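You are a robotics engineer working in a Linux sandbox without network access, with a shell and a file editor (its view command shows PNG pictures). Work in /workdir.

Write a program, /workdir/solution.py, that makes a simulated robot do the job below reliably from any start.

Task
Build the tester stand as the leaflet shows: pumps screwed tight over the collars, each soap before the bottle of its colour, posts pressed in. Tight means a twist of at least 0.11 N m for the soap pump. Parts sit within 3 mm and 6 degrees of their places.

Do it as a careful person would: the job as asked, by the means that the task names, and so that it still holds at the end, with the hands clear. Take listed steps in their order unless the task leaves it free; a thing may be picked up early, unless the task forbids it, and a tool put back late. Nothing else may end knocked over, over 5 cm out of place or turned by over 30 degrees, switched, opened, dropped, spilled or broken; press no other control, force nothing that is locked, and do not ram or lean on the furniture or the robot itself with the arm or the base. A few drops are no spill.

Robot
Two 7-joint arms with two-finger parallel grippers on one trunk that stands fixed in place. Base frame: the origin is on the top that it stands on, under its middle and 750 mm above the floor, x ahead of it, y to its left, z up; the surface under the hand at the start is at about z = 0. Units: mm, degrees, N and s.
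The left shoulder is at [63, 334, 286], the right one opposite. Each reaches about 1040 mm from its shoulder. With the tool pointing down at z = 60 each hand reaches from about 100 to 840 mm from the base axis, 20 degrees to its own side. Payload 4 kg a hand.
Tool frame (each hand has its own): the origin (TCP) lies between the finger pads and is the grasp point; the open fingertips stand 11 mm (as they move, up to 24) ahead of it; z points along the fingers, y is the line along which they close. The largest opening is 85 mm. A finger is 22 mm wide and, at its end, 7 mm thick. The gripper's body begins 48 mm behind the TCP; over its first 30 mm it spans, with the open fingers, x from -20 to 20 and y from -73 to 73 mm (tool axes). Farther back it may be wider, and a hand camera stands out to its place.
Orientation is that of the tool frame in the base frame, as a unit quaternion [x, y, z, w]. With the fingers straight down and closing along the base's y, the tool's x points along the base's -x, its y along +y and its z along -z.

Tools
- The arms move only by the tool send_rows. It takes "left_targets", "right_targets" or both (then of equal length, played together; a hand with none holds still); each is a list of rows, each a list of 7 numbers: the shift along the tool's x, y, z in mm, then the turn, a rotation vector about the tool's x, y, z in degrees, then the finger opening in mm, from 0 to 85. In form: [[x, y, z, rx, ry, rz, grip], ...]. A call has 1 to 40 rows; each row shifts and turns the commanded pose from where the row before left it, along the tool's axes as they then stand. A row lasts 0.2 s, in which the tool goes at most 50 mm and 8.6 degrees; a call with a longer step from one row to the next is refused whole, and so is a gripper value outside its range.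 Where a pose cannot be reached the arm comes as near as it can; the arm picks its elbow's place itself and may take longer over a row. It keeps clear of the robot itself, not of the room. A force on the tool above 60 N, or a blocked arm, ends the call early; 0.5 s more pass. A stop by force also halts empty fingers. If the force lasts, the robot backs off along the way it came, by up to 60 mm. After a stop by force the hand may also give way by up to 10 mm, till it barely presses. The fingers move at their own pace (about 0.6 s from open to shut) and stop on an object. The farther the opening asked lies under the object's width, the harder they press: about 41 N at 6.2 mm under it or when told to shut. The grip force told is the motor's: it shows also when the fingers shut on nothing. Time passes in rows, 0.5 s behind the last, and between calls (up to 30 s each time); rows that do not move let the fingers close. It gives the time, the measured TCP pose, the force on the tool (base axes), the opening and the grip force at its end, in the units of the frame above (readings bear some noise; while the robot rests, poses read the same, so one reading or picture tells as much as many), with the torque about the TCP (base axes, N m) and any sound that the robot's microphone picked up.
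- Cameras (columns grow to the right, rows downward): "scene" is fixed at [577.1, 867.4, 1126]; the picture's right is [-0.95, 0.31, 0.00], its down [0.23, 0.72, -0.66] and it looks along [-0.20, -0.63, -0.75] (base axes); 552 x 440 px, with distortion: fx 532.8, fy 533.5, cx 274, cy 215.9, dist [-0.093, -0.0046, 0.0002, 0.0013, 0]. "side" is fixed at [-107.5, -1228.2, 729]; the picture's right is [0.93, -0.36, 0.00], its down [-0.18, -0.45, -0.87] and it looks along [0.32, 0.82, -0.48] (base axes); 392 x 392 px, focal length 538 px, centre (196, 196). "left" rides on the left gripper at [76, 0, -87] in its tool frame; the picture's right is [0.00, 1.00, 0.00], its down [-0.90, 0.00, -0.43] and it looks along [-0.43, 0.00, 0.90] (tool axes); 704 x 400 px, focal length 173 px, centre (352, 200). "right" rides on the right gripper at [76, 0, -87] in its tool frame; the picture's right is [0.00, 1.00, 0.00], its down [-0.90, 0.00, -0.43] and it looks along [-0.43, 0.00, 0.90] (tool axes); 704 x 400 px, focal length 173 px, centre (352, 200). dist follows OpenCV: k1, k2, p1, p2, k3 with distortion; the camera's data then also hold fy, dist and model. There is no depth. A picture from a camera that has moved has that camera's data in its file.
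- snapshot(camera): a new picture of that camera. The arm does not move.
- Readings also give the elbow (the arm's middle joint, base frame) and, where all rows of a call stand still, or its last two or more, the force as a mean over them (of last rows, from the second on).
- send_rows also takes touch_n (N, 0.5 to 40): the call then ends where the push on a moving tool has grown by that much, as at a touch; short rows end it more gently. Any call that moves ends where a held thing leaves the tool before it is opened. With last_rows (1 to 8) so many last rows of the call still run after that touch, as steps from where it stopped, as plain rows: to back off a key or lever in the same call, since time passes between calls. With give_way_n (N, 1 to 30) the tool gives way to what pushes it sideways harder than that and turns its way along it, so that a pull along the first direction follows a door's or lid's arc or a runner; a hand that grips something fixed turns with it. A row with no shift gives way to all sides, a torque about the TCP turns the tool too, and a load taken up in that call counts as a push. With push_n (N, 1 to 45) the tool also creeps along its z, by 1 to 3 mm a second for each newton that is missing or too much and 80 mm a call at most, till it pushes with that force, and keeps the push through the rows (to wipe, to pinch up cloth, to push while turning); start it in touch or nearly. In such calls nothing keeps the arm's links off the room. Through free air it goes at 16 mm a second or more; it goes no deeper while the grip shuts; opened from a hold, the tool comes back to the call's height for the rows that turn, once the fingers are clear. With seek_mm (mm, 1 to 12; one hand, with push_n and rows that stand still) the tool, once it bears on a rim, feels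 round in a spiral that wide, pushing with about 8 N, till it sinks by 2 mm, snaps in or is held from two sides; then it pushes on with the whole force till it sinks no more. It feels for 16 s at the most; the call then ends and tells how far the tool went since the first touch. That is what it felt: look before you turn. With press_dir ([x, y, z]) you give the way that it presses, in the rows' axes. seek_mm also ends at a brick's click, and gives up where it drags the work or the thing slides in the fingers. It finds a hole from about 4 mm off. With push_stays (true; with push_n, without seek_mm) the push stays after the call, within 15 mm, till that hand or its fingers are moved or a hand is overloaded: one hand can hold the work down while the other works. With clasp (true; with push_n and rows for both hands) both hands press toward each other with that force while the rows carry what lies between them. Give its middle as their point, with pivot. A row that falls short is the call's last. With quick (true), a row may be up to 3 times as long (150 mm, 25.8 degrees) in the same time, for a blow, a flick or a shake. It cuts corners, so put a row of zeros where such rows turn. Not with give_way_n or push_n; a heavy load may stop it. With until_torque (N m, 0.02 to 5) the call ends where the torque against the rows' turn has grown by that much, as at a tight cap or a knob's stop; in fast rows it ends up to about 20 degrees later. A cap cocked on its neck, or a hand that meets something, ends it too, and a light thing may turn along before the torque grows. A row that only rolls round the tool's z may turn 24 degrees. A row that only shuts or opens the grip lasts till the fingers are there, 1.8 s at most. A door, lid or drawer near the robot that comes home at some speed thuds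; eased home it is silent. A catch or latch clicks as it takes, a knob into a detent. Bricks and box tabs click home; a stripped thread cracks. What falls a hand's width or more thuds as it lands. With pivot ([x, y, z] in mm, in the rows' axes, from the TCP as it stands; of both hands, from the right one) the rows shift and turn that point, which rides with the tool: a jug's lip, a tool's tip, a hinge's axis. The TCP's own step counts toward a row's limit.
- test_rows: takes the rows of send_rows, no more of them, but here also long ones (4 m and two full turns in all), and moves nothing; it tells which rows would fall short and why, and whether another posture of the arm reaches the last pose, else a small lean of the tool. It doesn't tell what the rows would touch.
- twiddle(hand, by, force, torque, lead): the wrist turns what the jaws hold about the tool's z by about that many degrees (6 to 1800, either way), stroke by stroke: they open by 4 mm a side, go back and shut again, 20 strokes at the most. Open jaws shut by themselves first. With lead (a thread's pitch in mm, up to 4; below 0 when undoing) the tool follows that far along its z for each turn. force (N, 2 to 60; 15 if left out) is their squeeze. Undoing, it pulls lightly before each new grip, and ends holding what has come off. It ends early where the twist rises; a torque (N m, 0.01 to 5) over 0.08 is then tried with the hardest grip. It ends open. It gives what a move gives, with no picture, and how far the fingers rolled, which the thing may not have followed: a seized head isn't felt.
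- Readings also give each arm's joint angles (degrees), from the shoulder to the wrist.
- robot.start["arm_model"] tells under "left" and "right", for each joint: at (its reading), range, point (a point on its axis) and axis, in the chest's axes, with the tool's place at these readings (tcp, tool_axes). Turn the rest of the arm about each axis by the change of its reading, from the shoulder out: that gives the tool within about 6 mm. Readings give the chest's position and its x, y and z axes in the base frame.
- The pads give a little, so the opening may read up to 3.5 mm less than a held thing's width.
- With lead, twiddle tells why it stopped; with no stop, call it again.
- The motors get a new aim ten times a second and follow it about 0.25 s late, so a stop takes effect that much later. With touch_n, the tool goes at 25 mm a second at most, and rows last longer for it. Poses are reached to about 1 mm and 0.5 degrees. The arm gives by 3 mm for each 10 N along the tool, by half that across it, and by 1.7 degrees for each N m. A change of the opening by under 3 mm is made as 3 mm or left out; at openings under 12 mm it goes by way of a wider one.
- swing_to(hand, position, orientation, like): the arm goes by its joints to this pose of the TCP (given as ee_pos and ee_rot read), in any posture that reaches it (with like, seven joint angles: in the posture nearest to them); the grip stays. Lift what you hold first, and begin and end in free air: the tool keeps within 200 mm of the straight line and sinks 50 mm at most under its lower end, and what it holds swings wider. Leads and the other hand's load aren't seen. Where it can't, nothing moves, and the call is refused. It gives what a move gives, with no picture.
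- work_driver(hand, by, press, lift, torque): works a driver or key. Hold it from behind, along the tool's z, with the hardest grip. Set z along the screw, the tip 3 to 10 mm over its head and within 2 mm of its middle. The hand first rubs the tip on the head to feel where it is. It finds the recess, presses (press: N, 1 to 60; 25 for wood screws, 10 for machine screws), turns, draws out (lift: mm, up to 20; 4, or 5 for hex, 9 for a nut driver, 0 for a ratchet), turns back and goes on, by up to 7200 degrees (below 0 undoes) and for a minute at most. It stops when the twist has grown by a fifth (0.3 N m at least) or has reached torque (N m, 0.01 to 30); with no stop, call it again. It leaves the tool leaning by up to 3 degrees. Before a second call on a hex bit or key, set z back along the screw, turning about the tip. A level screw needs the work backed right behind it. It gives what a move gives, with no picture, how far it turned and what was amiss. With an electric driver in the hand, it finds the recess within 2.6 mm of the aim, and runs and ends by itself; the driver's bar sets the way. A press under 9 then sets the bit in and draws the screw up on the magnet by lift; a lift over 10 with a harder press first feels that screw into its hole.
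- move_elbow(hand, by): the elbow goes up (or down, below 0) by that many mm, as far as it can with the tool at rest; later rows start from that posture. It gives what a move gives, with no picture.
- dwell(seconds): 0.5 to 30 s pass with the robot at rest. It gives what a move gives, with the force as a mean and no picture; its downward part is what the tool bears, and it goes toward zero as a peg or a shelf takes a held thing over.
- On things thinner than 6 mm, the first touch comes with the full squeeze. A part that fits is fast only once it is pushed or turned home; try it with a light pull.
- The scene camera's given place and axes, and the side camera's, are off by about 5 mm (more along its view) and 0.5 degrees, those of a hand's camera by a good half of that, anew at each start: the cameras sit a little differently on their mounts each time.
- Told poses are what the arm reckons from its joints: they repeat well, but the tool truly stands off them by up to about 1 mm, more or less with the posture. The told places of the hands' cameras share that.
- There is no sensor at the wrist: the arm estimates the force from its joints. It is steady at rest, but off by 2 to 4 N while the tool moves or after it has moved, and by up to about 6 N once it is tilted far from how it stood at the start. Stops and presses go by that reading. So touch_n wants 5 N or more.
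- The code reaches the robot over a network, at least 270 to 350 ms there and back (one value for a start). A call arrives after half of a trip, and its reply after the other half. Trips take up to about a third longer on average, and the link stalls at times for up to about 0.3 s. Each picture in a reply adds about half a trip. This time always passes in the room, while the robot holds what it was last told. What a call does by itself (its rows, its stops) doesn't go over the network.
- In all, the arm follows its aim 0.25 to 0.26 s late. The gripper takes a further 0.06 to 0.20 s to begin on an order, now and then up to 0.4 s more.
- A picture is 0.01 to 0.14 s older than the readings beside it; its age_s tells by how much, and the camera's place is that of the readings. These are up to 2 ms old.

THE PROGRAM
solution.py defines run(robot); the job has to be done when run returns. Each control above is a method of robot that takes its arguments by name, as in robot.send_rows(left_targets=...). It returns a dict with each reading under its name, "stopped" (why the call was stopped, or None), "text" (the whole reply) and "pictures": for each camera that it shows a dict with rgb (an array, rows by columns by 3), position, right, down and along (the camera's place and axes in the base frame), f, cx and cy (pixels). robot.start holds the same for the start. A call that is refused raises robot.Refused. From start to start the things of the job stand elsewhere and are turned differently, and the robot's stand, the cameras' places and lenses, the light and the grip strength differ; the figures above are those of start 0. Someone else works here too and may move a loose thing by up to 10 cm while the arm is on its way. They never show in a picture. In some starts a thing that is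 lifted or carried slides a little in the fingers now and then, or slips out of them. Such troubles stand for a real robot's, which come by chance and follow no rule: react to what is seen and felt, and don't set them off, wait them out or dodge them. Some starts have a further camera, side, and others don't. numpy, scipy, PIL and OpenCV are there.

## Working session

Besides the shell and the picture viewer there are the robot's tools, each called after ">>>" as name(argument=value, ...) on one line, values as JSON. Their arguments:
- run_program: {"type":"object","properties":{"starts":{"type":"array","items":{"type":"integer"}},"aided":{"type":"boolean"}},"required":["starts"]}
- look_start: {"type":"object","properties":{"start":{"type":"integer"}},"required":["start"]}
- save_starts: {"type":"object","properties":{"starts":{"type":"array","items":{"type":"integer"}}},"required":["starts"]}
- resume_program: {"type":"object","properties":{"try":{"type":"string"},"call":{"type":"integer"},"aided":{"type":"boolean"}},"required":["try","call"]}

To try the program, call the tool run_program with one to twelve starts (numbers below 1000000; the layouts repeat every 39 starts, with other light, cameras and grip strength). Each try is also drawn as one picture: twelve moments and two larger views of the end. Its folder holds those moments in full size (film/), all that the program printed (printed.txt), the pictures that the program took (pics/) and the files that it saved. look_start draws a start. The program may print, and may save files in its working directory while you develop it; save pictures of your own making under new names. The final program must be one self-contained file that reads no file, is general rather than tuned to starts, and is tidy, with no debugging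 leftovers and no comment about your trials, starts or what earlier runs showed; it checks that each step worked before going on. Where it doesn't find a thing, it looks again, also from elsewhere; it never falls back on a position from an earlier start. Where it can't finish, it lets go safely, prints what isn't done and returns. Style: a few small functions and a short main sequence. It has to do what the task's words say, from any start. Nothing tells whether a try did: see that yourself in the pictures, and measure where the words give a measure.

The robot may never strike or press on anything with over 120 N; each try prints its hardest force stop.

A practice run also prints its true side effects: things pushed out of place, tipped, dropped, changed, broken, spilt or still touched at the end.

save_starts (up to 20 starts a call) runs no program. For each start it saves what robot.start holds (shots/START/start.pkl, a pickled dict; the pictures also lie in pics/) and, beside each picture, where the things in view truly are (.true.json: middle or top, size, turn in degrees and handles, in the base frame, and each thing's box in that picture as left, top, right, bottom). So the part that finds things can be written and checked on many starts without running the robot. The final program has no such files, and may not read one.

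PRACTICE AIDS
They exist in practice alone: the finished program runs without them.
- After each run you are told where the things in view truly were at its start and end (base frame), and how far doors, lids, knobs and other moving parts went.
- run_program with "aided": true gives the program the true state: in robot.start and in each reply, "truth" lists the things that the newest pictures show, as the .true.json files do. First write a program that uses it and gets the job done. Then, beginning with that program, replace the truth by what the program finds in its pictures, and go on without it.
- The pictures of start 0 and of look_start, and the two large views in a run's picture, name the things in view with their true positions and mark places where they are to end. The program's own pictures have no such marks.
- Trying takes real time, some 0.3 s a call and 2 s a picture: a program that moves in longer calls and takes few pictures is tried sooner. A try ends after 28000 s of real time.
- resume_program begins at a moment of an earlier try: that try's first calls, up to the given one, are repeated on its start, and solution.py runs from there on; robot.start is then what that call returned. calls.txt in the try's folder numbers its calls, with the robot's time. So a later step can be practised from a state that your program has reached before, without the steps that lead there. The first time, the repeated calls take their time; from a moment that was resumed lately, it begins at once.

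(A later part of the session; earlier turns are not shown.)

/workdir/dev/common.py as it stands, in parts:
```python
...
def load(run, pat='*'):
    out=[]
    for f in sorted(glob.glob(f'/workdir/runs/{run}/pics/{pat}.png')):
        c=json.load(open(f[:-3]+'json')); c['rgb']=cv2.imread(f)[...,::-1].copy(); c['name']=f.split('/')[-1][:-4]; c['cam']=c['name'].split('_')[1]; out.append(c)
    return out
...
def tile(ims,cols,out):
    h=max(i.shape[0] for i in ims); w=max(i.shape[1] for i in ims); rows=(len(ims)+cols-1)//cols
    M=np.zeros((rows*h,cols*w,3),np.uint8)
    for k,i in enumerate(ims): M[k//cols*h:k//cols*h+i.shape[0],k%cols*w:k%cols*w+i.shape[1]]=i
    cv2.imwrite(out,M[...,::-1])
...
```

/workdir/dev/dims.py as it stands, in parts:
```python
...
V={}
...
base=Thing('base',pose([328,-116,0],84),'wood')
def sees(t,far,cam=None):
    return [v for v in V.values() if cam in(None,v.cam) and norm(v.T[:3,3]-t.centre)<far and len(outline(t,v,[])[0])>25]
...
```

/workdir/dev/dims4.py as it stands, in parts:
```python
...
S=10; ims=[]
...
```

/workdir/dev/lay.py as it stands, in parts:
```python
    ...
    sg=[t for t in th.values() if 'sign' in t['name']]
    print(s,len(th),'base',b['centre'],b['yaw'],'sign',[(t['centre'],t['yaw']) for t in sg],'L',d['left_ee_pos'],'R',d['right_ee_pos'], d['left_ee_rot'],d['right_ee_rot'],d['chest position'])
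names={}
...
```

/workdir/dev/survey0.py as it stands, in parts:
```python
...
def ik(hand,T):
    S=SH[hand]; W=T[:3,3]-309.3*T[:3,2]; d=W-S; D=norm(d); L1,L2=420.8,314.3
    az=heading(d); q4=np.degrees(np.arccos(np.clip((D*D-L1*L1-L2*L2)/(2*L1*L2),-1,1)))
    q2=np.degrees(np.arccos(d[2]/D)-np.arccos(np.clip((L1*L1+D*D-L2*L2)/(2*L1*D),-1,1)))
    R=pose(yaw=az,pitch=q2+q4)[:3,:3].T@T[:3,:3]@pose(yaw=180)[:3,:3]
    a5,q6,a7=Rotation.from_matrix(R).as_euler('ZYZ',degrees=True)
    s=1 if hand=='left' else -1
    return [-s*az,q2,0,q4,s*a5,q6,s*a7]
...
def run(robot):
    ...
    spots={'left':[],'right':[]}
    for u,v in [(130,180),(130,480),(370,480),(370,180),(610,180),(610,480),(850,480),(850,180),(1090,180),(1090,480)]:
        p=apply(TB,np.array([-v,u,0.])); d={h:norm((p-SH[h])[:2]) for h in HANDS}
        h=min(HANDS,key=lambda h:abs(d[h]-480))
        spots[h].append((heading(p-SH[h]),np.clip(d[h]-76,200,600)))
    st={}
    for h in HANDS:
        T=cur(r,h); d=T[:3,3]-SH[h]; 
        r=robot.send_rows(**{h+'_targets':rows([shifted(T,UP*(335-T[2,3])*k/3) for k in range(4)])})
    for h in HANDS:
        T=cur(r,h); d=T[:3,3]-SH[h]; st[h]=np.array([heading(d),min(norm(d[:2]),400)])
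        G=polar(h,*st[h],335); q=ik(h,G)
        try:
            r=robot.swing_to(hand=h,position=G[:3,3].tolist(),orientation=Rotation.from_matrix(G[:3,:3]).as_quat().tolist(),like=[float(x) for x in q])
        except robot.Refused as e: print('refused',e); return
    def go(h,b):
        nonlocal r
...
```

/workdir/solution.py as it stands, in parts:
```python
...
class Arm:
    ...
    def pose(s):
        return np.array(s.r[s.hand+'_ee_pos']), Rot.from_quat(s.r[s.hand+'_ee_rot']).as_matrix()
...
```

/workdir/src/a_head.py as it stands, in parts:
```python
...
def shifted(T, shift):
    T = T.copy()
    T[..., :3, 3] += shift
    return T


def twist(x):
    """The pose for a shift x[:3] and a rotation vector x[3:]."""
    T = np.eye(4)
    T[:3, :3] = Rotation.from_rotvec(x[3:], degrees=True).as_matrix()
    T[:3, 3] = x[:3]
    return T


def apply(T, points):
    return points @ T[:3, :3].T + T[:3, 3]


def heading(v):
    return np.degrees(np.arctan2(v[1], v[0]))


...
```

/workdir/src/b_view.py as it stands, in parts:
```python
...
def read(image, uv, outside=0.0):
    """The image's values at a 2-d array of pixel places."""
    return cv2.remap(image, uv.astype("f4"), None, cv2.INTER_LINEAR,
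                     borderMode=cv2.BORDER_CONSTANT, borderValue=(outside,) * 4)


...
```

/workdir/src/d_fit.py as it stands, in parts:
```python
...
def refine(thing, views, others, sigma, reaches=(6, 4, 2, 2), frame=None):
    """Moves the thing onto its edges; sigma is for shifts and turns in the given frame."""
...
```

View /workdir/view/a.png

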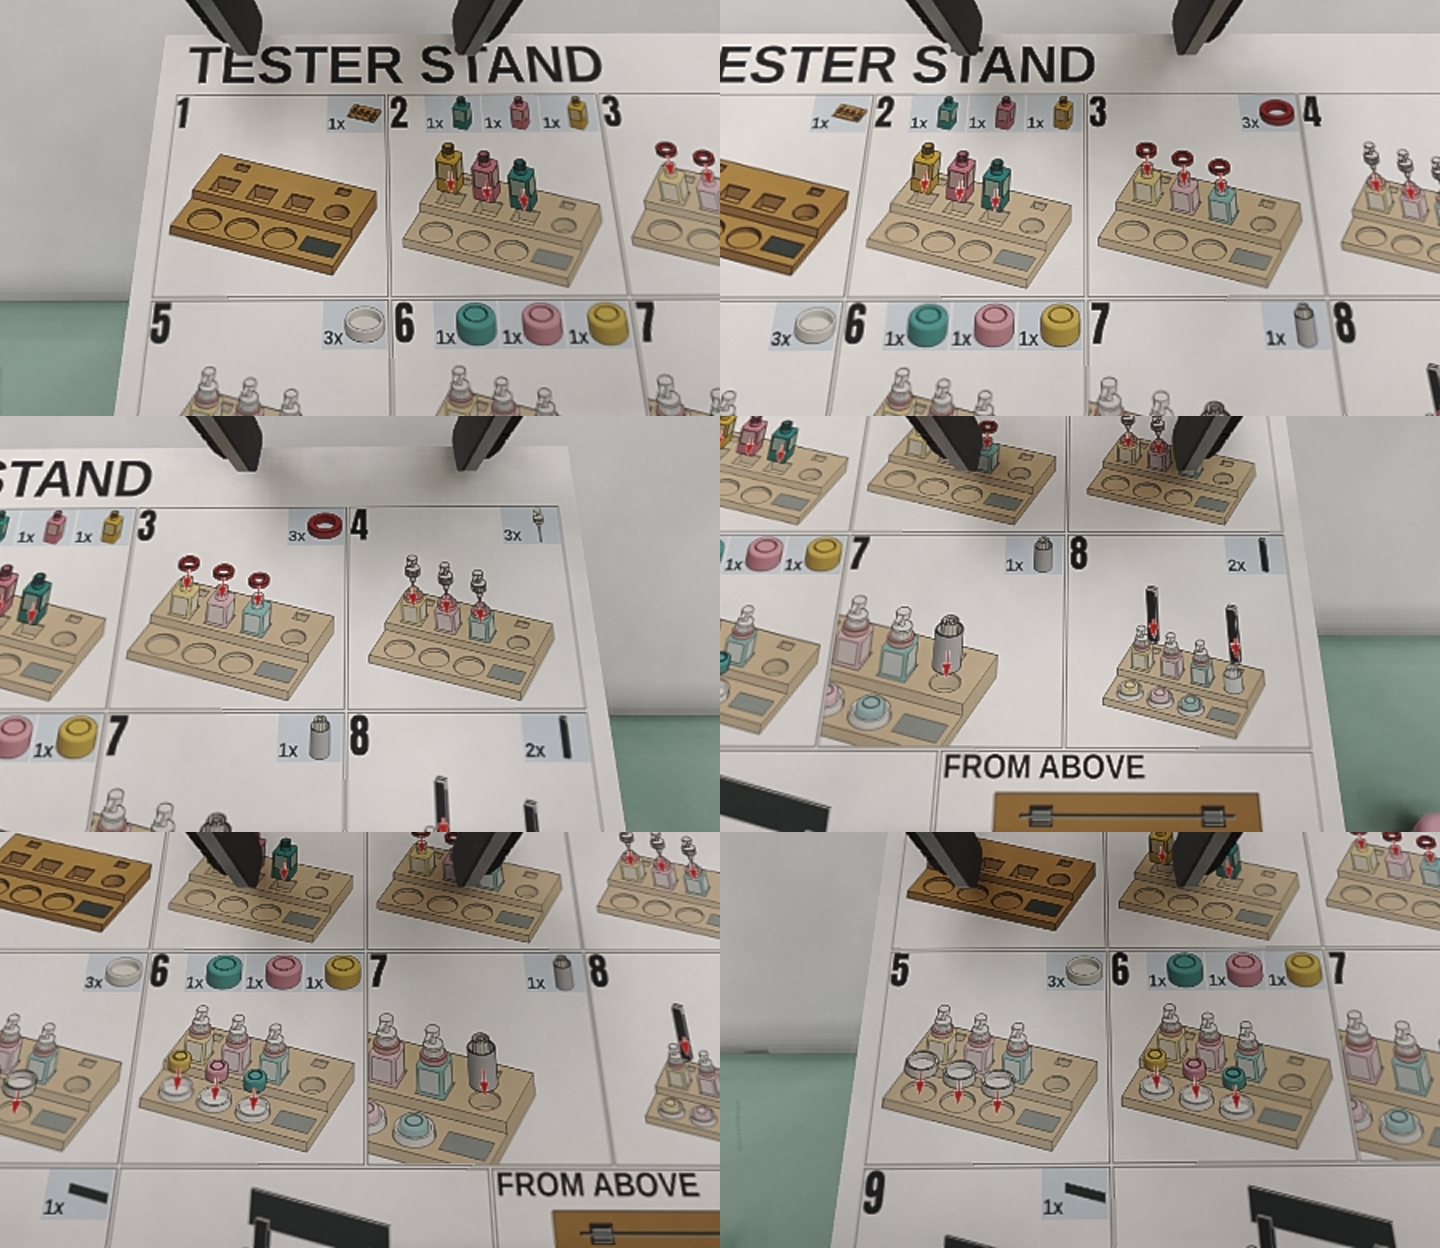

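```bash
cd /workdir; cat > src/e_arm.py <<'EOF'


# ---------------------------------------------------------------- the arms

UPPER_ARM, FOREARM, HAND_LENGTH = 420.8, 314.3, 309.3
DOWN = np.diag([1.0, -1.0, -1.0, 1.0])
CAMERA = np.array([76.0, 0.0, -87.0])


def tool(position, yaw, tilt=0.0):
    """The tool pointing down with its camera toward yaw; tilt leans its back end toward the camera's side."""
    return pose(position, yaw, tilt) @ DOWN


def line(A, B, step=45.0, turn=8.0):
    """Poses on the straight way from A to B, without A."""
    spin = Rotation.from_matrix(A[:3, :3].T @ B[:3, :3]).as_rotvec(degrees=True)
    shift = B[:3, 3] - A[:3, 3]
    n = int(max(norm(shift) / step, norm(spin) / turn)) + 1
    return [shifted(A @ twist(np.r_[0, 0, 0, spin * k / n]), shift * k / n) for k in range(1, n + 1)]


class Arm:
    def __init__(self, robot, hand):
        self.robot, self.hand, self.reading = robot, hand, robot.start
        self.shoulder = np.array([*robot.start["arm_model"][hand]["point"][0][:2], robot.start["chest position"][2]])
        self.T, self.opening = self.measured, 85.0

    def told(self, name):
        return np.array(self.reading[f"{self.hand}_{name}"])

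    @property
    def measured(self):
        T = pose(self.told("ee_pos"))
        T[:3, :3] = Rotation.from_quat(self.told("ee_rot")).as_matrix()
        return T

    def posture(self, T):
        """For poses of the tool, with the elbow up: the joint angles, the elbow and the wrist."""
        wrist = T[..., :3, 3] - HAND_LENGTH * T[..., :3, 2]
        d = wrist - self.shoulder
        span, turn = norm(d, axis=-1), np.arctan2(d[..., 1], d[..., 0])
        bend = np.arccos(np.clip((span ** 2 - UPPER_ARM ** 2 - FOREARM ** 2) / (2 * UPPER_ARM * FOREARM), -1, 1))
        lean = np.arccos(d[..., 2] / span) - np.arctan2(FOREARM * np.sin(bend), UPPER_ARM + FOREARM * np.cos(bend))
        elbow = self.shoulder + UPPER_ARM * np.stack(
            [np.sin(lean) * np.cos(turn), np.sin(lean) * np.sin(turn), np.cos(lean)], -1)
        forearm = Rotation.from_euler("ZY", np.stack([turn, lean + bend], -1)).as_matrix()
        R = np.swapaxes(forearm, -1, -2) @ T[..., :3, :3]
        swivel = np.arctan(R[..., 1, 2] / (R[..., 0, 2] + 1e-9))
        nod = np.arctan2(R[..., 0, 2] * np.cos(swivel) + R[..., 1, 2] * np.sin(swivel), R[..., 2, 2])
        spin = np.arctan2(R[..., 0, 1] - R[..., 1, 0], -R[..., 0, 0] - R[..., 1, 1])
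        side = 1 if self.hand == "left" else -1
        joints = [-side * turn, lean, 0 * turn, bend, side * swivel, nod, side * (spin - swivel)]
        return np.degrees(np.stack(joints, -1)), elbow, wrist

    def rows(self, path):
        steps = [inv(A) @ B for A, B in zip([self.T] + path, path)]
        return [[*S[:3, 3].tolist(), *Rotation.from_matrix(S[:3, :3]).as_rotvec(degrees=True).tolist(),
                 float(self.opening)] for S in steps]

    def follow(self, path, **options):
        """Sends the tool along the poses; tells whether it got to the end unstopped."""
        for first in range(0, len(path), 40):
            part = path[first:first + 40]
            self.reading = self.robot.send_rows(**{self.hand + "_targets": self.rows(part)}, **options)
            self.T = part[-1]
            if self.reading["stopped"] or "push_n" in options:
                self.T = self.measured
            if self.reading["stopped"]:
                return False
        return True

    def move(self, T, step=45.0, **options):
        return self.follow(line(self.T, T, step), **options)

    def grip(self, opening):
        self.opening = np.clip(opening, 0, 85)
        self.follow([self.T])
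        return float(self.told("width"))

    def swing(self, T):
        self.reading = self.robot.swing_to(
            hand=self.hand, position=T[:3, 3].tolist(), like=self.posture(T)[0].tolist(),
            orientation=Rotation.from_matrix(T[:3, :3]).as_quat().tolist())
        self.T = self.measured if self.reading["stopped"] else T

    def polar(self, T):
        """The wrist's bearing and distance from the shoulder, the tool's height, its lean and its spin."""
        d = T[:3, 3] - HAND_LENGTH * T[:3, 2] - self.shoulder
        R = (pose(yaw=-heading(d)) @ T @ DOWN)[:3, :3]
        spin = heading([R[0, 0] + R[1, 1], R[1, 0] - R[0, 1]])
        lean = Rotation.from_matrix(R @ pose(yaw=-spin)[:3, :3]).as_rotvec(degrees=True)
        return np.array([heading(d), norm(d[:2]), T[2, 3], lean[0], lean[1], spin])

    def from_polar(self, bearing, distance, height, lean_x, lean_y, spin):
        T = pose(yaw=bearing) @ twist([distance, 0, 0, lean_x, lean_y, 0]) @ pose(yaw=spin) @ DOWN
        T[:3, 3] += self.shoulder + HAND_LENGTH * T[:3, 2]
        T[2, 3] = height
        return T

    def arc(self, A, B):
        """Poses from A to B round the shoulder, without A."""
        a, b = self.polar(A), self.polar(B)
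        d = b - a
        length = norm([np.radians(d[0]) * max(a[1], b[1]), d[1], d[2]]) + np.radians(norm(d[3:5])) * HAND_LENGTH
        n = int(max(length / 42, (abs(d[0] + d[5]) + norm(d[3:5])) / 7.5, abs(d[0]) / 7.5)) + 1
        return [self.from_polar(*(a + d * k / n)) for k in range(1, n + 1)]
EOF
cat > build.sh <<'EOF'
#!/bin/bash
# usage: build.sh [extra files...]  -> solution.py
cd /workdir; cat src/*.py "$@" > solution.py; python3 -m py_compile solution.py && wc -l solution.py
EOF
chmod +x build.sh
cat > dev/t4.py <<'EOF'
import sys,pickle; sys.path.insert(0,'dev')
for f in ('a_head','b_view','c_things','d_fit','e_arm'): exec(open(f'src/{f}.py').read())
np.set_printoptions(precision=1,suppress=True,linewidth=150)
exec(open('dev/survey0.py').read().split('def cur')[0])
class R: start=pickle.load(open('shots/0/start.pkl','rb'))
for h in HANDS:
    a=Arm(R,h)
    for T in [tool([400,100,100],30),tool([400,100,100],100,30),tool([300,-100,100],-70,-40)]:
        print(a.posture(T)[0],np.array(ik(h,T)),a.polar(T),np.abs(a.from_polar(*a.polar(T))-T).max())
print(tool([0,0,0],0,30))
exec(open('dev/dims.py').read().split("if __name__")[0])
for k,T in pickle.load(open('dev/cal0.pkl','rb')).items(): V[k].T=T
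print(refine(base,sees(base,400,'left'),[],[3,3,0,0,0,2]),base.T[:3,3],heading(base.T[:,0]))
EOF
python3 dev/t4.py; python3 dev/dims4.py
```

```text
[ 34.1  29.8  -0.  110.4   0.   39.8 -64.1] [ 34.1  29.8   0.  110.4  -0.   39.8 -64.1] [-34.1 410.5 100.    0.    0.   64.1] 1.1102230246251565e-16
[ 13.9  28.1  -0.  128.6 -71.2  28.9 -48.4] [ 13.9  28.2   0.  128.6 -71.3  28.9 -48.3] [-13.9 322.6 100.  -27.4 -12.2 113.9] 1.1368683772161603e-13
[ 54.7  32.   -0.  134.2  21.9 -26.9  -7.9] [  54.7   32.1    0.   134.2 -158.1   27.   172.1] [-54.7 297.9 100.  -10.5 -38.6 -15.3] 1.1102230246251565e-16
[ 51.7  43.7   0.   81.3  -0.   55.  -21.7] [ 51.7  43.7   0.   81.3  -0.   54.9 -21.7] [ 51.7 548.2 100.    0.    0.  -21.7] 5.684341886080802e-14
[61.7 61.5  0.  50.6 18.1 92.2 35.1] [61.7 61.6  0.  50.6 18.1 92.1 35. ] [ 61.7 661.2 100.  -18.6  23.6  38.3] 1.1368683772161603e-13
[  67.6   41.6    0.   105.3   28.    67.5 -156.5] [  67.6   41.6    0.   105.3   28.    67.5 -156.5] [  67.6  450.9  100.   -27.    29.5 -137.6] 1.1368683772161603e-13
[[ 0.9  0.  -0.5  0. ]
 [ 0.  -1.   0.   0. ]
 [-0.5  0.  -0.9  0. ]
 [ 0.   0.   0.   1. ]]
0.9791926741600037 [ 327.36 -116.58    0.  ] 83.94437874034031
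rack corner [380.78  87.97  81.2 ] [424.74  87.32  84.12]
rack far [387.86 351.35  86.28] [430.65 350.69  87.32]
post tops [403.7  114.67 143.59] [404.46 161.05 145.2 ]
holes [array([405.57, 210.55,  86.31]), array([406.57, 265.54,  86.39]), array([408.23, 320.56,  86.83])]
pump tip [261.69 313.09  18.03] head [193.21 225.2   15.54]
0.439652681350708 [326.05 162.9    0.  ] -104.69927287661473
 rim 0 c [ 0.25 -0.79 92.31] half [8.25 8.21] 0.99
0.7498352527618408 [255.79 334.58   0.  ]
 rim 0 c [ 0.07 -0.12 10.  ] half [11.94 11.82] 0.95
```

View /workdir/view/a.png

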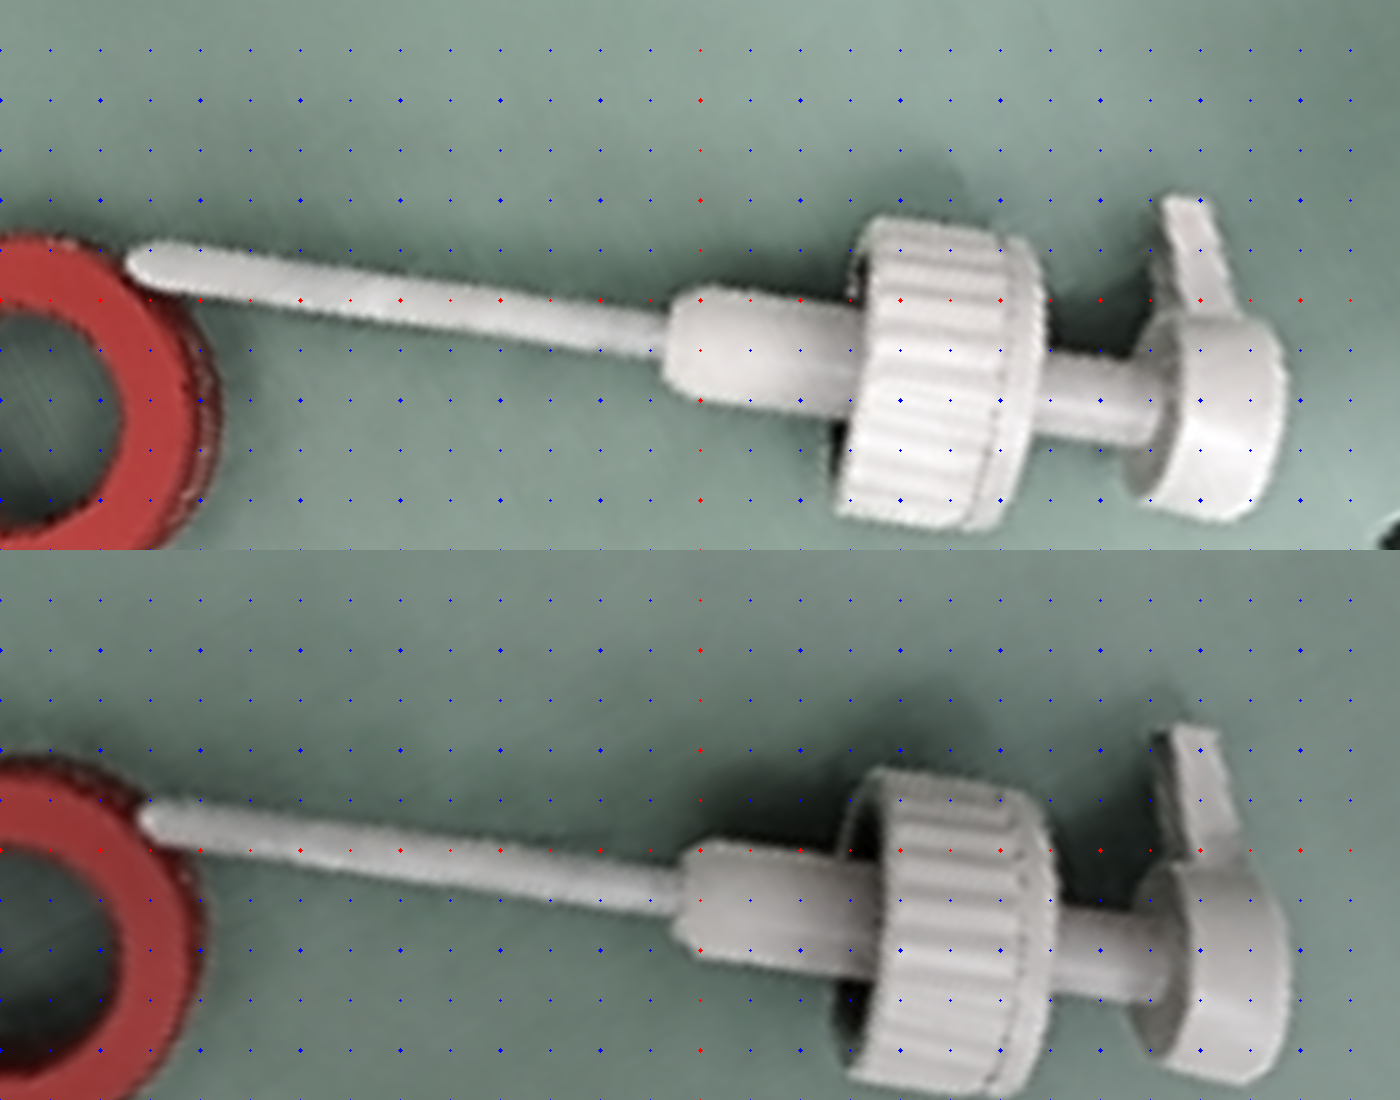

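```bash
cd /workdir; cat > dev/xh.py <<'EOF'

np.set_printoptions(precision=1,suppress=True,linewidth=170)
def tip(w): return 24.3-57.15*(1-np.cos(np.arcsin((w/2-5)/57.15)))
def say(a,tag,text=False):
    r=a.reading
    print(tag,'t',r['time_s'],'stop',r['stopped'],'pos',a.told('ee_pos'),'F',a.told('wrist_force'),'M',np.round(a.told('wrist_torque'),2).tolist(),'w',a.told('width'),a.told('grip_force'),'q',np.round(a.told('joint angles')).astype(int), 'snd' if 'sound' in r else '', r.get('sound',''))
    if text: print('   >>',r['text'].split('time_s')[0].strip()[:500])
def over(a,B,z=260):
    A=a.T.copy(); A[2,3]=max(z,A[2,3]); a.move(A); C=B.copy(); C[2,3]=z
    a.follow(a.arc(a.T,C)); 
    if norm(a.measured[:3,3]-C[:3,3])>3: say(a,'SHORT',True)
    a.move(B)
def snap(a): a.robot.snapshot(camera=a.hand)
def at(T,z): T=T.copy(); T[2,3]=z; return T
BASE=pose([327.4,-116.6,0],83.95)
def onbase(x,y,z): return apply(BASE,np.array([x,y,z],float))
EOF
cat > dev/x1.py <<'EOF'
def run(robot):
    L,R=Arm(robot,'left'),Arm(robot,'right')
    R.move(at(R.T,335)); R.swing(R.from_polar(-40,350,335,0,0,0)); R.follow(R.arc(R.T,R.from_polar(-80,260,335,0,0,0)))
    L.swing(L.from_polar(-35,400,335,0,0,0)); say(L,'home')
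    # bottle
    G=tool([326.05,162.9,58+0],-14.7); L.opening=62
    over(L,at(G,130)); snap(L); L.move(at(G,70),touch_n=8); print(L.grip(0)); say(L,'grip'); snap(L)
    L.move(at(G,150)); snap(L); say(L,'lift')
    P=tool(onbase(-34,19,70),83.95-90-90); P=tool(onbase(-34,19,70),83.95-90)
    over(L,at(P,125),180); snap(L); say(L,'above')
    L.move(at(P,70),step=3,touch_n=7); say(L,'down',True); snap(L)
    L.grip(55); L.move(at(P,150)); snap(L)
    # collar
    G=tool([149,81,tip(38)+1.5],-90); L.opening=55
    G=tool([255.8,334.6,tip(38)+1.5],-37)
    over(L,at(G,70),180); snap(L); L.move(G,touch_n=8); print(L.grip(0)); say(L,'grip'); snap(L)
    L.move(at(G,150)); snap(L)
    over(L,at(P,145),180); snap(L)
    L.move(at(P,95),step=3,touch_n=7); say(L,'down',True); snap(L)
    L.grip(55); L.move(at(P,170)); snap(L)
    # pump
    c=np.array([261.7,313.1,0])+82.5*np.array([-.615,-.789,0])+[0,0,14.5]
    G=tool(c,52.1,-45); G=G@pose([0,0,6.5-tip(29)]); L.opening=45
    over(L,at(G,110),200); snap(L); say(L,'pre'); L.move(G,touch_n=8); print(L.grip(0)); say(L,'grip'); snap(L)
    L.move(at(G,150)); snap(L)
    P=tool(onbase(-34,19,215),83.95+90,45)@pose([0,0,6.5-tip(29)])
    print(L.posture(P)[0],L.polar(P))
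    P=tool(onbase(-34,19,215),83.95+45,45)@pose([0,0,6.5-tip(29)])
    print(L.posture(P)[0],L.polar(P))
    over(L,P,240); snap(L); say(L,'above')
EOF
./build.sh dev/xh.py dev/x1.py
```

```text
516 solution.py
```

>>> run_program(starts=[0])

```text
start 0: the program ran to its end; ended at 109 s after 54 calls; force stops 0; side effects: none; picture: runs/009_start0/film.png
truly, at the start (base frame, mm): tester stand base middle [328.0, -116.0, 18.0], turned 84.0 degrees; ginger tester bottle middle [191.0, 422.0, 46.0], turned 128.0 degrees; tester collar middle [256.0, 334.0, 5.0], turned -77.0 degrees; soap dish middle [154.0, -68.0, 9.0], turned -102.0 degrees; round ginger soap middle [284.0, -424.0, 11.0], turned 176.0 degrees; lotus tester bottle middle [326.0, 163.0, 46.0], turned -105.0 degrees; tester collar middle [149.0, 81.0, 5.0], turned 65.0 degrees; soap dish middle [336.0, -519.0, 9.0], turned -158.0 degrees; round lotus soap middle [536.0, -341.0, 11.0], turned -17.0 degrees; seaweed tester bottle middle [180.0, 147.0, 46.0], turned 87.0 degrees; tester collar middle [60.0, 194.0, 5.0], turned 10.0 degrees; soap dish middle [233.0, -349.0, 9.0], turned -27.0 degrees; round seaweed soap middle [223.0, -513.0, 11.0], turned -66.0 degrees; scent strip holder middle [421.0, -459.0, 37.0], turned 32.0 degrees; hand care sign middle [465.0, -370.0, 36.0], turned -90.0 degrees; soap pump middle [232.0, 266.0, 12.0], turned -37.0 degrees
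truly, at the end (base frame, mm): tester stand base middle [328.0, -116.0, 18.0], turned 84.0 degrees; ginger tester bottle middle [191.0, 422.0, 46.0], turned 128.0 degrees; tester collar middle [256.0, 334.0, 5.0], turned -77.0 degrees; soap dish middle [154.0, -68.0, 9.0], turned -102.0 degrees; round ginger soap middle [284.0, -424.0, 11.0], turned 176.0 degrees; lotus tester bottle middle [305.0, -148.0, 58.0], turned -97.0 degrees; tester collar middle [149.0, 81.0, 5.0], turned 65.0 degrees; soap dish middle [336.0, -519.0, 9.0], turned -158.0 degrees; round lotus soap middle [536.0, -341.0, 11.0], turned -17.0 degrees; seaweed tester bottle middle [180.0, 147.0, 46.0], turned 87.0 degrees; tester collar middle [60.0, 194.0, 5.0], turned 10.0 degrees; soap dish middle [233.0, -349.0, 9.0], turned -27.0 degrees; round seaweed soap middle [223.0, -513.0, 11.0], turned -66.0 degrees; scent strip holder middle [421.0, -459.0, 37.0], turned 32.0 degrees; hand care sign middle [465.0, -370.0, 36.0], turned -90.0 degrees; soap pump middle [232.0, 266.0, 12.0], turned -37.0 degrees
home t 19.7 stop None pos [387.8 100.1 335.3] F [-0.2  0.8  1.3] M [-0.11, -0.09, 0.03] w 85.2 0.0 q [35 12  0 87  0 81  0]  
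40.0
grip t 30.1 stop None pos [325.6 162.7  70.2] F [0.  1.7 1.4] M [-0.28, -0.24, -0.2] w 40.0 40.9 q [ 33  26   1 130  -2  25 -16]  
lift t 32.0 stop None pos [326.1 163.8 150.6] F [-0.5  2.  -0.8] M [-0.35, -0.37, -0.05] w 40.0 40.5 q [ 33  14   2 124  -1  42 -16]  
above t 37.5 stop None pos [ 305.1 -148.4  125.6] F [-0.9  1.4  0.7] M [-0.31, -0.22, 0.0] w 40.0 40.4 q [ 62  41  -1  82   0  57 -57]  
down t 42.6 stop stopped in row 18 (left hand): the force on the tool changed by as much as was asked; the commanded pose now lies on the row's line, as far along as the tool got pos [ 305.1 -148.6   82.3] F [-1.7  0.5 -1.3] M [-0.01, -0.53, 0.09] w 40.0 40.4 q [ 62  44   0  85   0  51 -57]  
   >> 
0.0
grip t 57.9 stop None pos [254.2 334.4 113. ] F [-1.2  0.7  2.1] M [-0.13, -0.28, -0.08] w 0.0 32.8 q [-41  11 -45 145  17  28  19]  
SHORT t 67.1 stop None pos [ 305.4 -147.5  269.6] F [0.8 1.2 1.3] M [-0.16, -0.11, -0.11] w 0.0 32.9 q [ 42  39 -43  67  26  83 -75]  
   >> 
down t 73.8 stop None pos [ 304.8 -147.8  184.4] F [0.  0.9 1.3] M [-0.15, -0.21, -0.12] w 0.0 32.9 q [ 41  43 -42  77  29  71 -78]  
   >> 
SHORT t 83.3 stop None pos [202.6 238.5 290. ] F [-1.2  1.5  1.5] M [-0.49, -0.14, -0.13] w 45.2 0.0 q [  55    4  -34  125   28   90 -152]  
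   >> 
pre t 84.8 stop None pos [201.6 238.4 200. ] F [1.2 1.4 0.2] M [-0.33, 0.01, -0.01] w 45.2 0.0 q [  59   19  -36  134   33   76 -171]  
0.0
grip t 91.1 stop None pos [202.3 238.1 116.9] F [-0.8  1.1  0.9] M [-0.39, -0.16, -0.15] w 0.0 33.4 q [  85   31   -4  140   36   53 -175]  
[88.  30.5 -0.  99.5 55.7 58.  63.4] [-88.  454.4 227.   44.6  -6.3 -98. ]
[ 71.5  16.2  -0.  124.8 -74.6 -14.9 239.3] [ -71.5  315.2  227.    15.7  -42.2 -159.5]
SHORT t 106.7 stop None pos [ 297.3 -138.6  329.5] F [-1.9  1.2  1.8] M [0.1, -0.44, 0.1] w 0.0 33.2 q [ 70   6  -2 114  42  22 126]  
   >> 
above t 107.8 stop None pos [ 296.7 -139.   317.4] F [-1.6 -0.1  2.4] M [0.39, -0.29, 0.09] w 0.0 33.0 q [ 71   7  -1 116  46  20 121]
```

```bash
cd /workdir; cat runs/009_start0/calls.txt | tr '\n' ';' | cut -c1-1400; echo; ls runs/009_start0/pics | grep png | tr '\n' ' '
python3 - <<'EOF'
import sys; sys.path.insert(0,'dev')
from common import *
cs=[c for c in load('009_start0','*left') if not c['name'].startswith('000')]
tile([cv2.resize(c['rgb'][40:400,152:552],None,fx=1.3,fy=1.3,interpolation=cv2.INTER_CUBIC) for c in cs[:6]],3,'view/a.png')
EOF
```

```text
1 1.2 s send_rows;2 9.5 s swing_to;3 11.9 s send_rows;4 19.7 s swing_to;5 21.2 s send_rows;6 22.8 s send_rows;7 24.3 s send_rows;8 24.7 s snapshot;9 28.2 s send_rows;10 30.1 s send_rows;11 30.5 s snapshot;12 32.0 s send_rows;13 32.4 s snapshot;14 33.6 s send_rows;15 36.3 s send_rows;16 37.5 s send_rows;17 37.9 s snapshot;18 42.6 s send_rows;19 43.0 s snapshot;20 44.7 s send_rows;21 46.0 s send_rows;22 46.4 s snapshot;23 47.7 s send_rows;24 52.0 s send_rows;25 54.4 s send_rows;26 54.8 s snapshot;27 56.2 s send_rows;28 57.9 s send_rows;29 58.3 s snapshot;30 60.3 s send_rows;31 60.6 s snapshot;32 61.9 s send_rows;33 67.1 s send_rows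;34 69.0 s send_rows;35 69.3 s snapshot;36 73.8 s send_rows;37 74.1 s snapshot;38 75.8 s send_rows;39 77.2 s send_rows;40 77.6 s snapshot;41 79.4 s send_rows;42 83.3 s send_rows;43 84.8 s send_rows;44 85.2 s snapshot;45 89.6 s send_rows;46 91.1 s send_rows;47 91.4 s snapshot;48 93.0 s send_rows;49 93.4 s snapshot;50 95.1 s send_rows;51 104.0 s send_rows;52 106.7 s send_rows;53 107.8 s send_rows;54 108.2 s snapshot;

000_left.png 000_right.png 000_scene.png 000_side.png 010_left.png 014_left.png 016_left.png 021_left.png 024_left.png 027_left.png 033_left.png 036_left.png 039_left.png 044_left.png 047_left.png 050_left.png 056_left.png 060_left.png 062_left.png 068_left.png 
```

View /workdir/view/a.png

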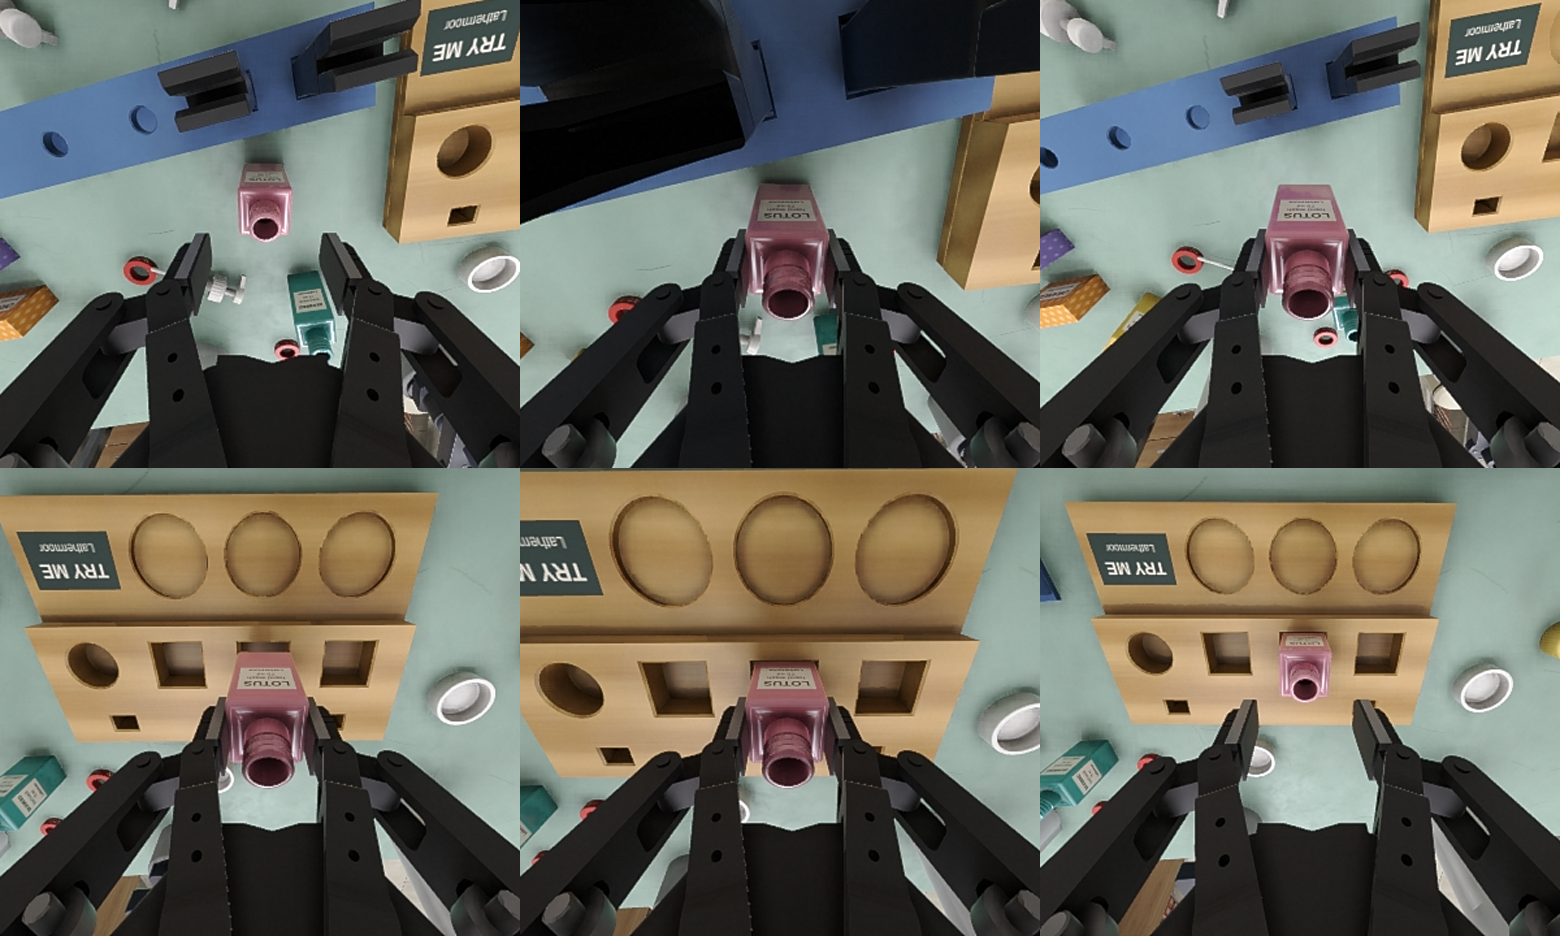

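```bash
cd /workdir; python3 - <<'EOF'
s=open('src/e_arm.py').read()
s=s.replace('''        swivel = np.arctan(R[..., 1, 2] / (R[..., 0, 2] + 1e-9))
        nod = np.arctan2(R[..., 0, 2] * np.cos(swivel) + R[..., 1, 2] * np.sin(swivel), R[..., 2, 2])
''','''        swivel, nod = np.arctan2(R[..., 1, 2], R[..., 0, 2]), np.arccos(np.clip(R[..., 2, 2], -1, 1))
''')
s=s.replace('''    def rows(self, path):''','''    def ease(self, T):
        """How many degrees the joints stay off their limits; below 0 the pose is out of reach."""
        q = self.posture(T)[0]
        return np.minimum([150, 120, 1e3, 143, 115, 113, 168] - np.abs(q), q - [-1e3, -1e3, -1e3, 18, -1e3, 7, -1e3]).min(-1)

    def rows(self, path):''')
s=s.replace('''            self.T = part[-1]
            if self.reading["stopped"] or "push_n" in options:
                self.T = self.measured
            if self.reading["stopped"]:
                return False
''','''            short = norm(self.measured[:3, 3] - part[-1][:3, 3]) > 4
            self.T = self.measured if short or self.reading["stopped"] or "push_n" in options else part[-1]
            if self.reading["stopped"] or short and "push_n" not in options:
                return False
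''')
open('src/e_arm.py','w').write(s)
s=open('dev/xh.py').read()
s=s.replace("r['text'].split('time_s')[0].strip()[:500]","' | '.join(l for l in r['text'].splitlines() if not l.startswith(('left_','right_','time_s','chest')))[:600]")
s+='''
def best(a,Ts):
    e=a.ease(np.array(Ts)); print('ease',round(e.max()),'of',e.argmax()); return Ts[e.argmax()]
'''
open('dev/xh.py','w').write(s)
EOF
cat > dev/x1.py <<'EOF'
def run(robot):
    L,R=Arm(robot,'left'),Arm(robot,'right')
    P=tool(onbase(-34,19,70),83.95-90)
    G=tool([149,81,tip(38)+1.5],-115); L.opening=55
    over(L,at(G,70),180); snap(L); L.move(G,touch_n=8); print(L.grip(0)); say(L,'grip'); snap(L)
    L.move(at(G,150)); snap(L)
    over(L,at(P,145),180); snap(L)
    L.move(at(P,95),step=3,touch_n=7); say(L,'down',True); snap(L)
    L.grip(55); L.move(at(P,170)); snap(L)
    over(L,L.from_polar(70,280,335,0,0,0),335)
    c=np.array([261.7,313.1,0])+82.5*np.array([-.615,-.789,0])+[0,0,14.5]
    G=tool(c,52.1,-35); G=G@pose([0,0,6.5-tip(29)]); R.opening=45; print(R.ease(G),R.posture(G)[0])
    over(R,at(G,90),250); snap(R); say(R,'pre'); R.move(G,touch_n=8); print(R.grip(0)); say(R,'grip',True); snap(R)
    R.move(at(G,150)); snap(R)
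    P=best(R,[tool(onbase(-34,19,205),83.95+y,55)@pose([0,0,6.5-tip(29)]) for y in range(0,360,15)])
    print(R.posture(P)[0],R.polar(P))
    over(R,P,260); snap(R); say(R,'above',True)
EOF
./build.sh dev/xh.py dev/x1.py
```

```text
509 solution.py
```

>>> resume_program(try="009_start0", call=22)

```text
start 0: the program ran to its end; ended at 114 s after 34 calls; force stops 0; side effects: tester pump is still touched; picture: runs/010_start0/film.png
truly, at the start (base frame, mm): tester stand base middle [328.0, -116.0, 18.0], turned 84.0 degrees; ginger tester bottle middle [191.0, 422.0, 46.0], turned 128.0 degrees; tester collar middle [256.0, 334.0, 5.0], turned -77.0 degrees; soap dish middle [154.0, -68.0, 9.0], turned -102.0 degrees; round ginger soap middle [284.0, -424.0, 11.0], turned 176.0 degrees; lotus tester bottle middle [326.0, 163.0, 46.0], turned -105.0 degrees; tester collar middle [149.0, 81.0, 5.0], turned 65.0 degrees; soap dish middle [336.0, -519.0, 9.0], turned -158.0 degrees; round lotus soap middle [536.0, -341.0, 11.0], turned -17.0 degrees; seaweed tester bottle middle [180.0, 147.0, 46.0], turned 87.0 degrees; tester collar middle [60.0, 194.0, 5.0], turned 10.0 degrees; soap dish middle [233.0, -349.0, 9.0], turned -27.0 degrees; round seaweed soap middle [223.0, -513.0, 11.0], turned -66.0 degrees; scent strip holder middle [421.0, -459.0, 37.0], turned 32.0 degrees; hand care sign middle [465.0, -370.0, 36.0], turned -90.0 degrees; soap pump middle [232.0, 266.0, 12.0], turned -37.0 degrees
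truly, at the end (base frame, mm): tester stand base middle [328.0, -116.0, 18.0], turned 84.0 degrees; ginger tester bottle middle [191.0, 422.0, 46.0], turned 128.0 degrees; tester collar middle [256.0, 334.0, 5.0], turned -77.0 degrees; soap dish middle [154.0, -68.0, 9.0], turned -102.0 degrees; round ginger soap middle [284.0, -424.0, 11.0], turned 176.0 degrees; lotus tester bottle middle [305.0, -149.0, 58.0], turned -97.0 degrees; tester collar middle [305.0, -149.0, 87.0], turned 174.0 degrees; soap dish middle [336.0, -519.0, 9.0], turned -158.0 degrees; round lotus soap middle [536.0, -341.0, 11.0], turned -17.0 degrees; seaweed tester bottle middle [181.0, 146.0, 46.0], turned 87.0 degrees; tester collar middle [60.0, 194.0, 5.0], turned 10.0 degrees; soap dish middle [233.0, -349.0, 9.0], turned -27.0 degrees; round seaweed soap middle [223.0, -513.0, 11.0], turned -66.0 degrees; scent strip holder middle [421.0, -459.0, 37.0], turned 32.0 degrees; hand care sign middle [465.0, -370.0, 36.0], turned -90.0 degrees; soap pump middle [299.0, -147.0, 178.0], turned -80.0 degrees
38.1
grip t 58.2 stop None pos [148.7  81.2  24. ] F [0.3 0.5 0.9] M [-0.1, -0.1, -0.04] w 38.1 40.6 q [ 63  32  -9 140  29   9  15]  
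down t 71.7 stop stopped in row 17 (left hand): the force on the tool changed by as much as was asked; the commanded pose now lies on the row's line, as far along as the tool got pos [ 305.3 -148.8  106.1] F [-0.6  0.9 -0.8] M [-0.17, -0.22, -0.08] w 38.1 40.9 q [ 61  42  -3  83   2  54 -58]  
   >> left joints allow a turn about the tool's z of: [280.0, -160.0] | stopped in row 17 (left hand): the force on the tool changed by as much as was asked; the commanded pose now lies on the row's line, as far along as the tool got
3.70266483409344 [  85.2   47.3    0.   109.7  111.3   19.7 -140.6]
pre t 96.3 stop None pos [204.7 240.8  91. ] F [-0.4 -2.5  1.2] M [0.25, 0.09, 0.07] w 45.2 0.0 q [  70   42  -22  108   92   32 -114]  
28.7
grip t 101.8 stop None pos [205.5 241.2  31.5] F [-2.1 -1.   6.6] M [-0.17, -0.21, -0.24] w 28.7 41.0 q [  70   50  -21  109  106   33 -127]  
   >> right joints allow a turn about the tool's z of: [50.0, -360.0]
ease 30 of 15
[ -3.6  32.1  -0.  110.6 -37.4  83.1 -26.7] [ -3.6 413.8 214.8  40.5  37.2 -47.4]
above t 113.8 stop None pos [ 314.4 -158.9  214.9] F [ 1.  -1.2  0.3] M [0.31, 0.36, 0.26] w 28.7 40.7 q [-26  37 -33 110 -26  74 -42]  
   >> right joints allow a turn about the tool's z of: [150.0, -330.0]
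```

```bash
cd /workdir; cat > dev/sh.py <<'EOF'
import sys; sys.path.insert(0,'dev')
from common import *
# usage: sh.py run first last [cols] [scale] [x0 x1 y0 y1]
a=sys.argv; cs=[c for c in load(a[1]) if not c['name'].startswith('000')]
print([c['name'] for c in cs])
cs=cs[int(a[2]):int(a[3]) or None]; cols=int(a[4]) if len(a)>4 else 3; S=float(a[5]) if len(a)>5 else 1.5
x0,x1,y0,y1=map(int,a[6:10]) if len(a)>9 else (192,512,50,310)
ims=[]
for c in cs:
    im=cv2.resize(c['rgb'][y0:y1,x0:x1],None,fx=S,fy=S,interpolation=cv2.INTER_CUBIC); cv2.putText(im,c['name'],(3,14),0,.5,(255,0,0),1); ims.append(im)
tile(ims,cols,'view/a.png')
EOF
python3 dev/sh.py 010_start0 -9 0; tail -3 runs/010_start0/calls.txt
```

```text
['028_left', '034_left', '038_left', '040_left', '045_left', '048_left', '051_left', '061_right', '065_right', '067_right', '073_right']
54 112.5 s send_rows
55 113.8 s send_rows
56 114.1 s snapshot
```

View /workdir/view/a.png

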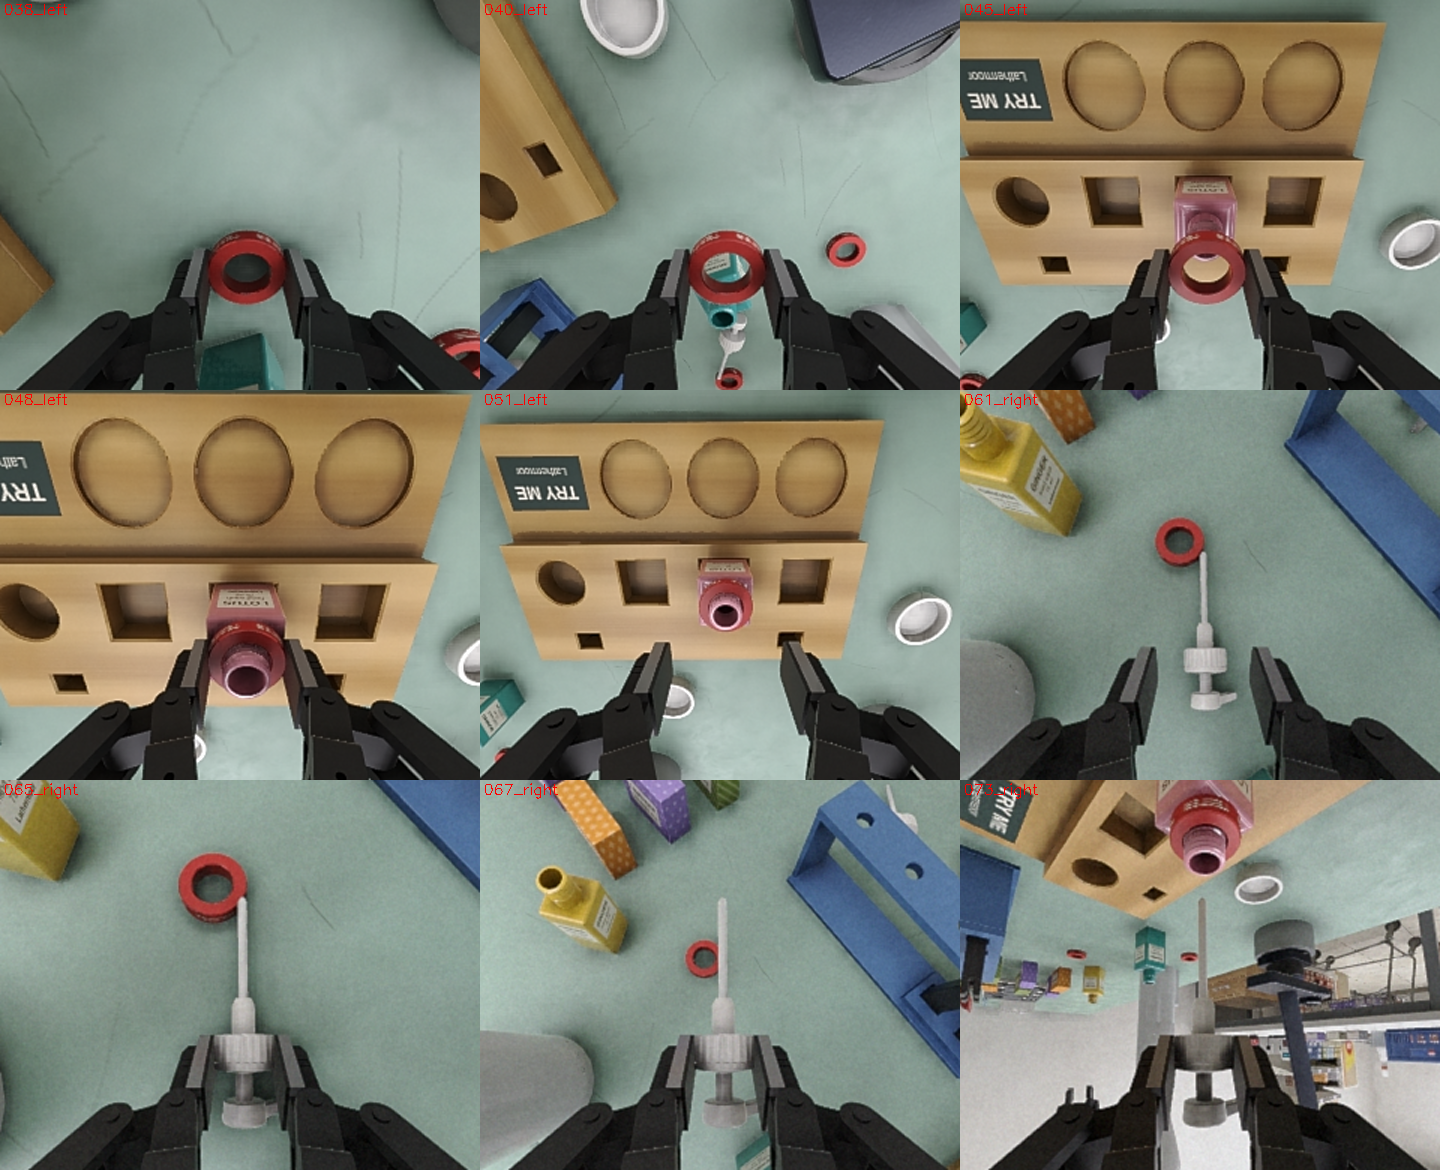

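```bash
cd /workdir; cat > dev/x1.py <<'EOF'
def run(robot):
    L,R=Arm(robot,'left'),Arm(robot,'right'); R.opening=0
    P=shifted(R.T,[0.3,-0.3,0])
    R.move(shifted(P,[0,0,-30]),step=4,touch_n=7); say(R,'a'); snap(R)
    R.move(shifted(P,[0,0,-80]),step=4,touch_n=7); say(R,'b'); snap(R)
    R.move(shifted(P,[0,0,-110]),step=2,touch_n=6); say(R,'c'); snap(R)
    print('cap bottom z',apply(R.measured,np.array([0,0,tip(29)-6.5]))-[0,0,11])
    R.grip(45); snap(R); R.move(R.T@pose([0,0,-60])); 
    c=onbase(-34,19,0)
    over(R,tool(c+[0,0,180],-6),230); snap(R); say(R,'look')
EOF
./build.sh dev/xh.py dev/x1.py
```

```text
502 solution.py
```

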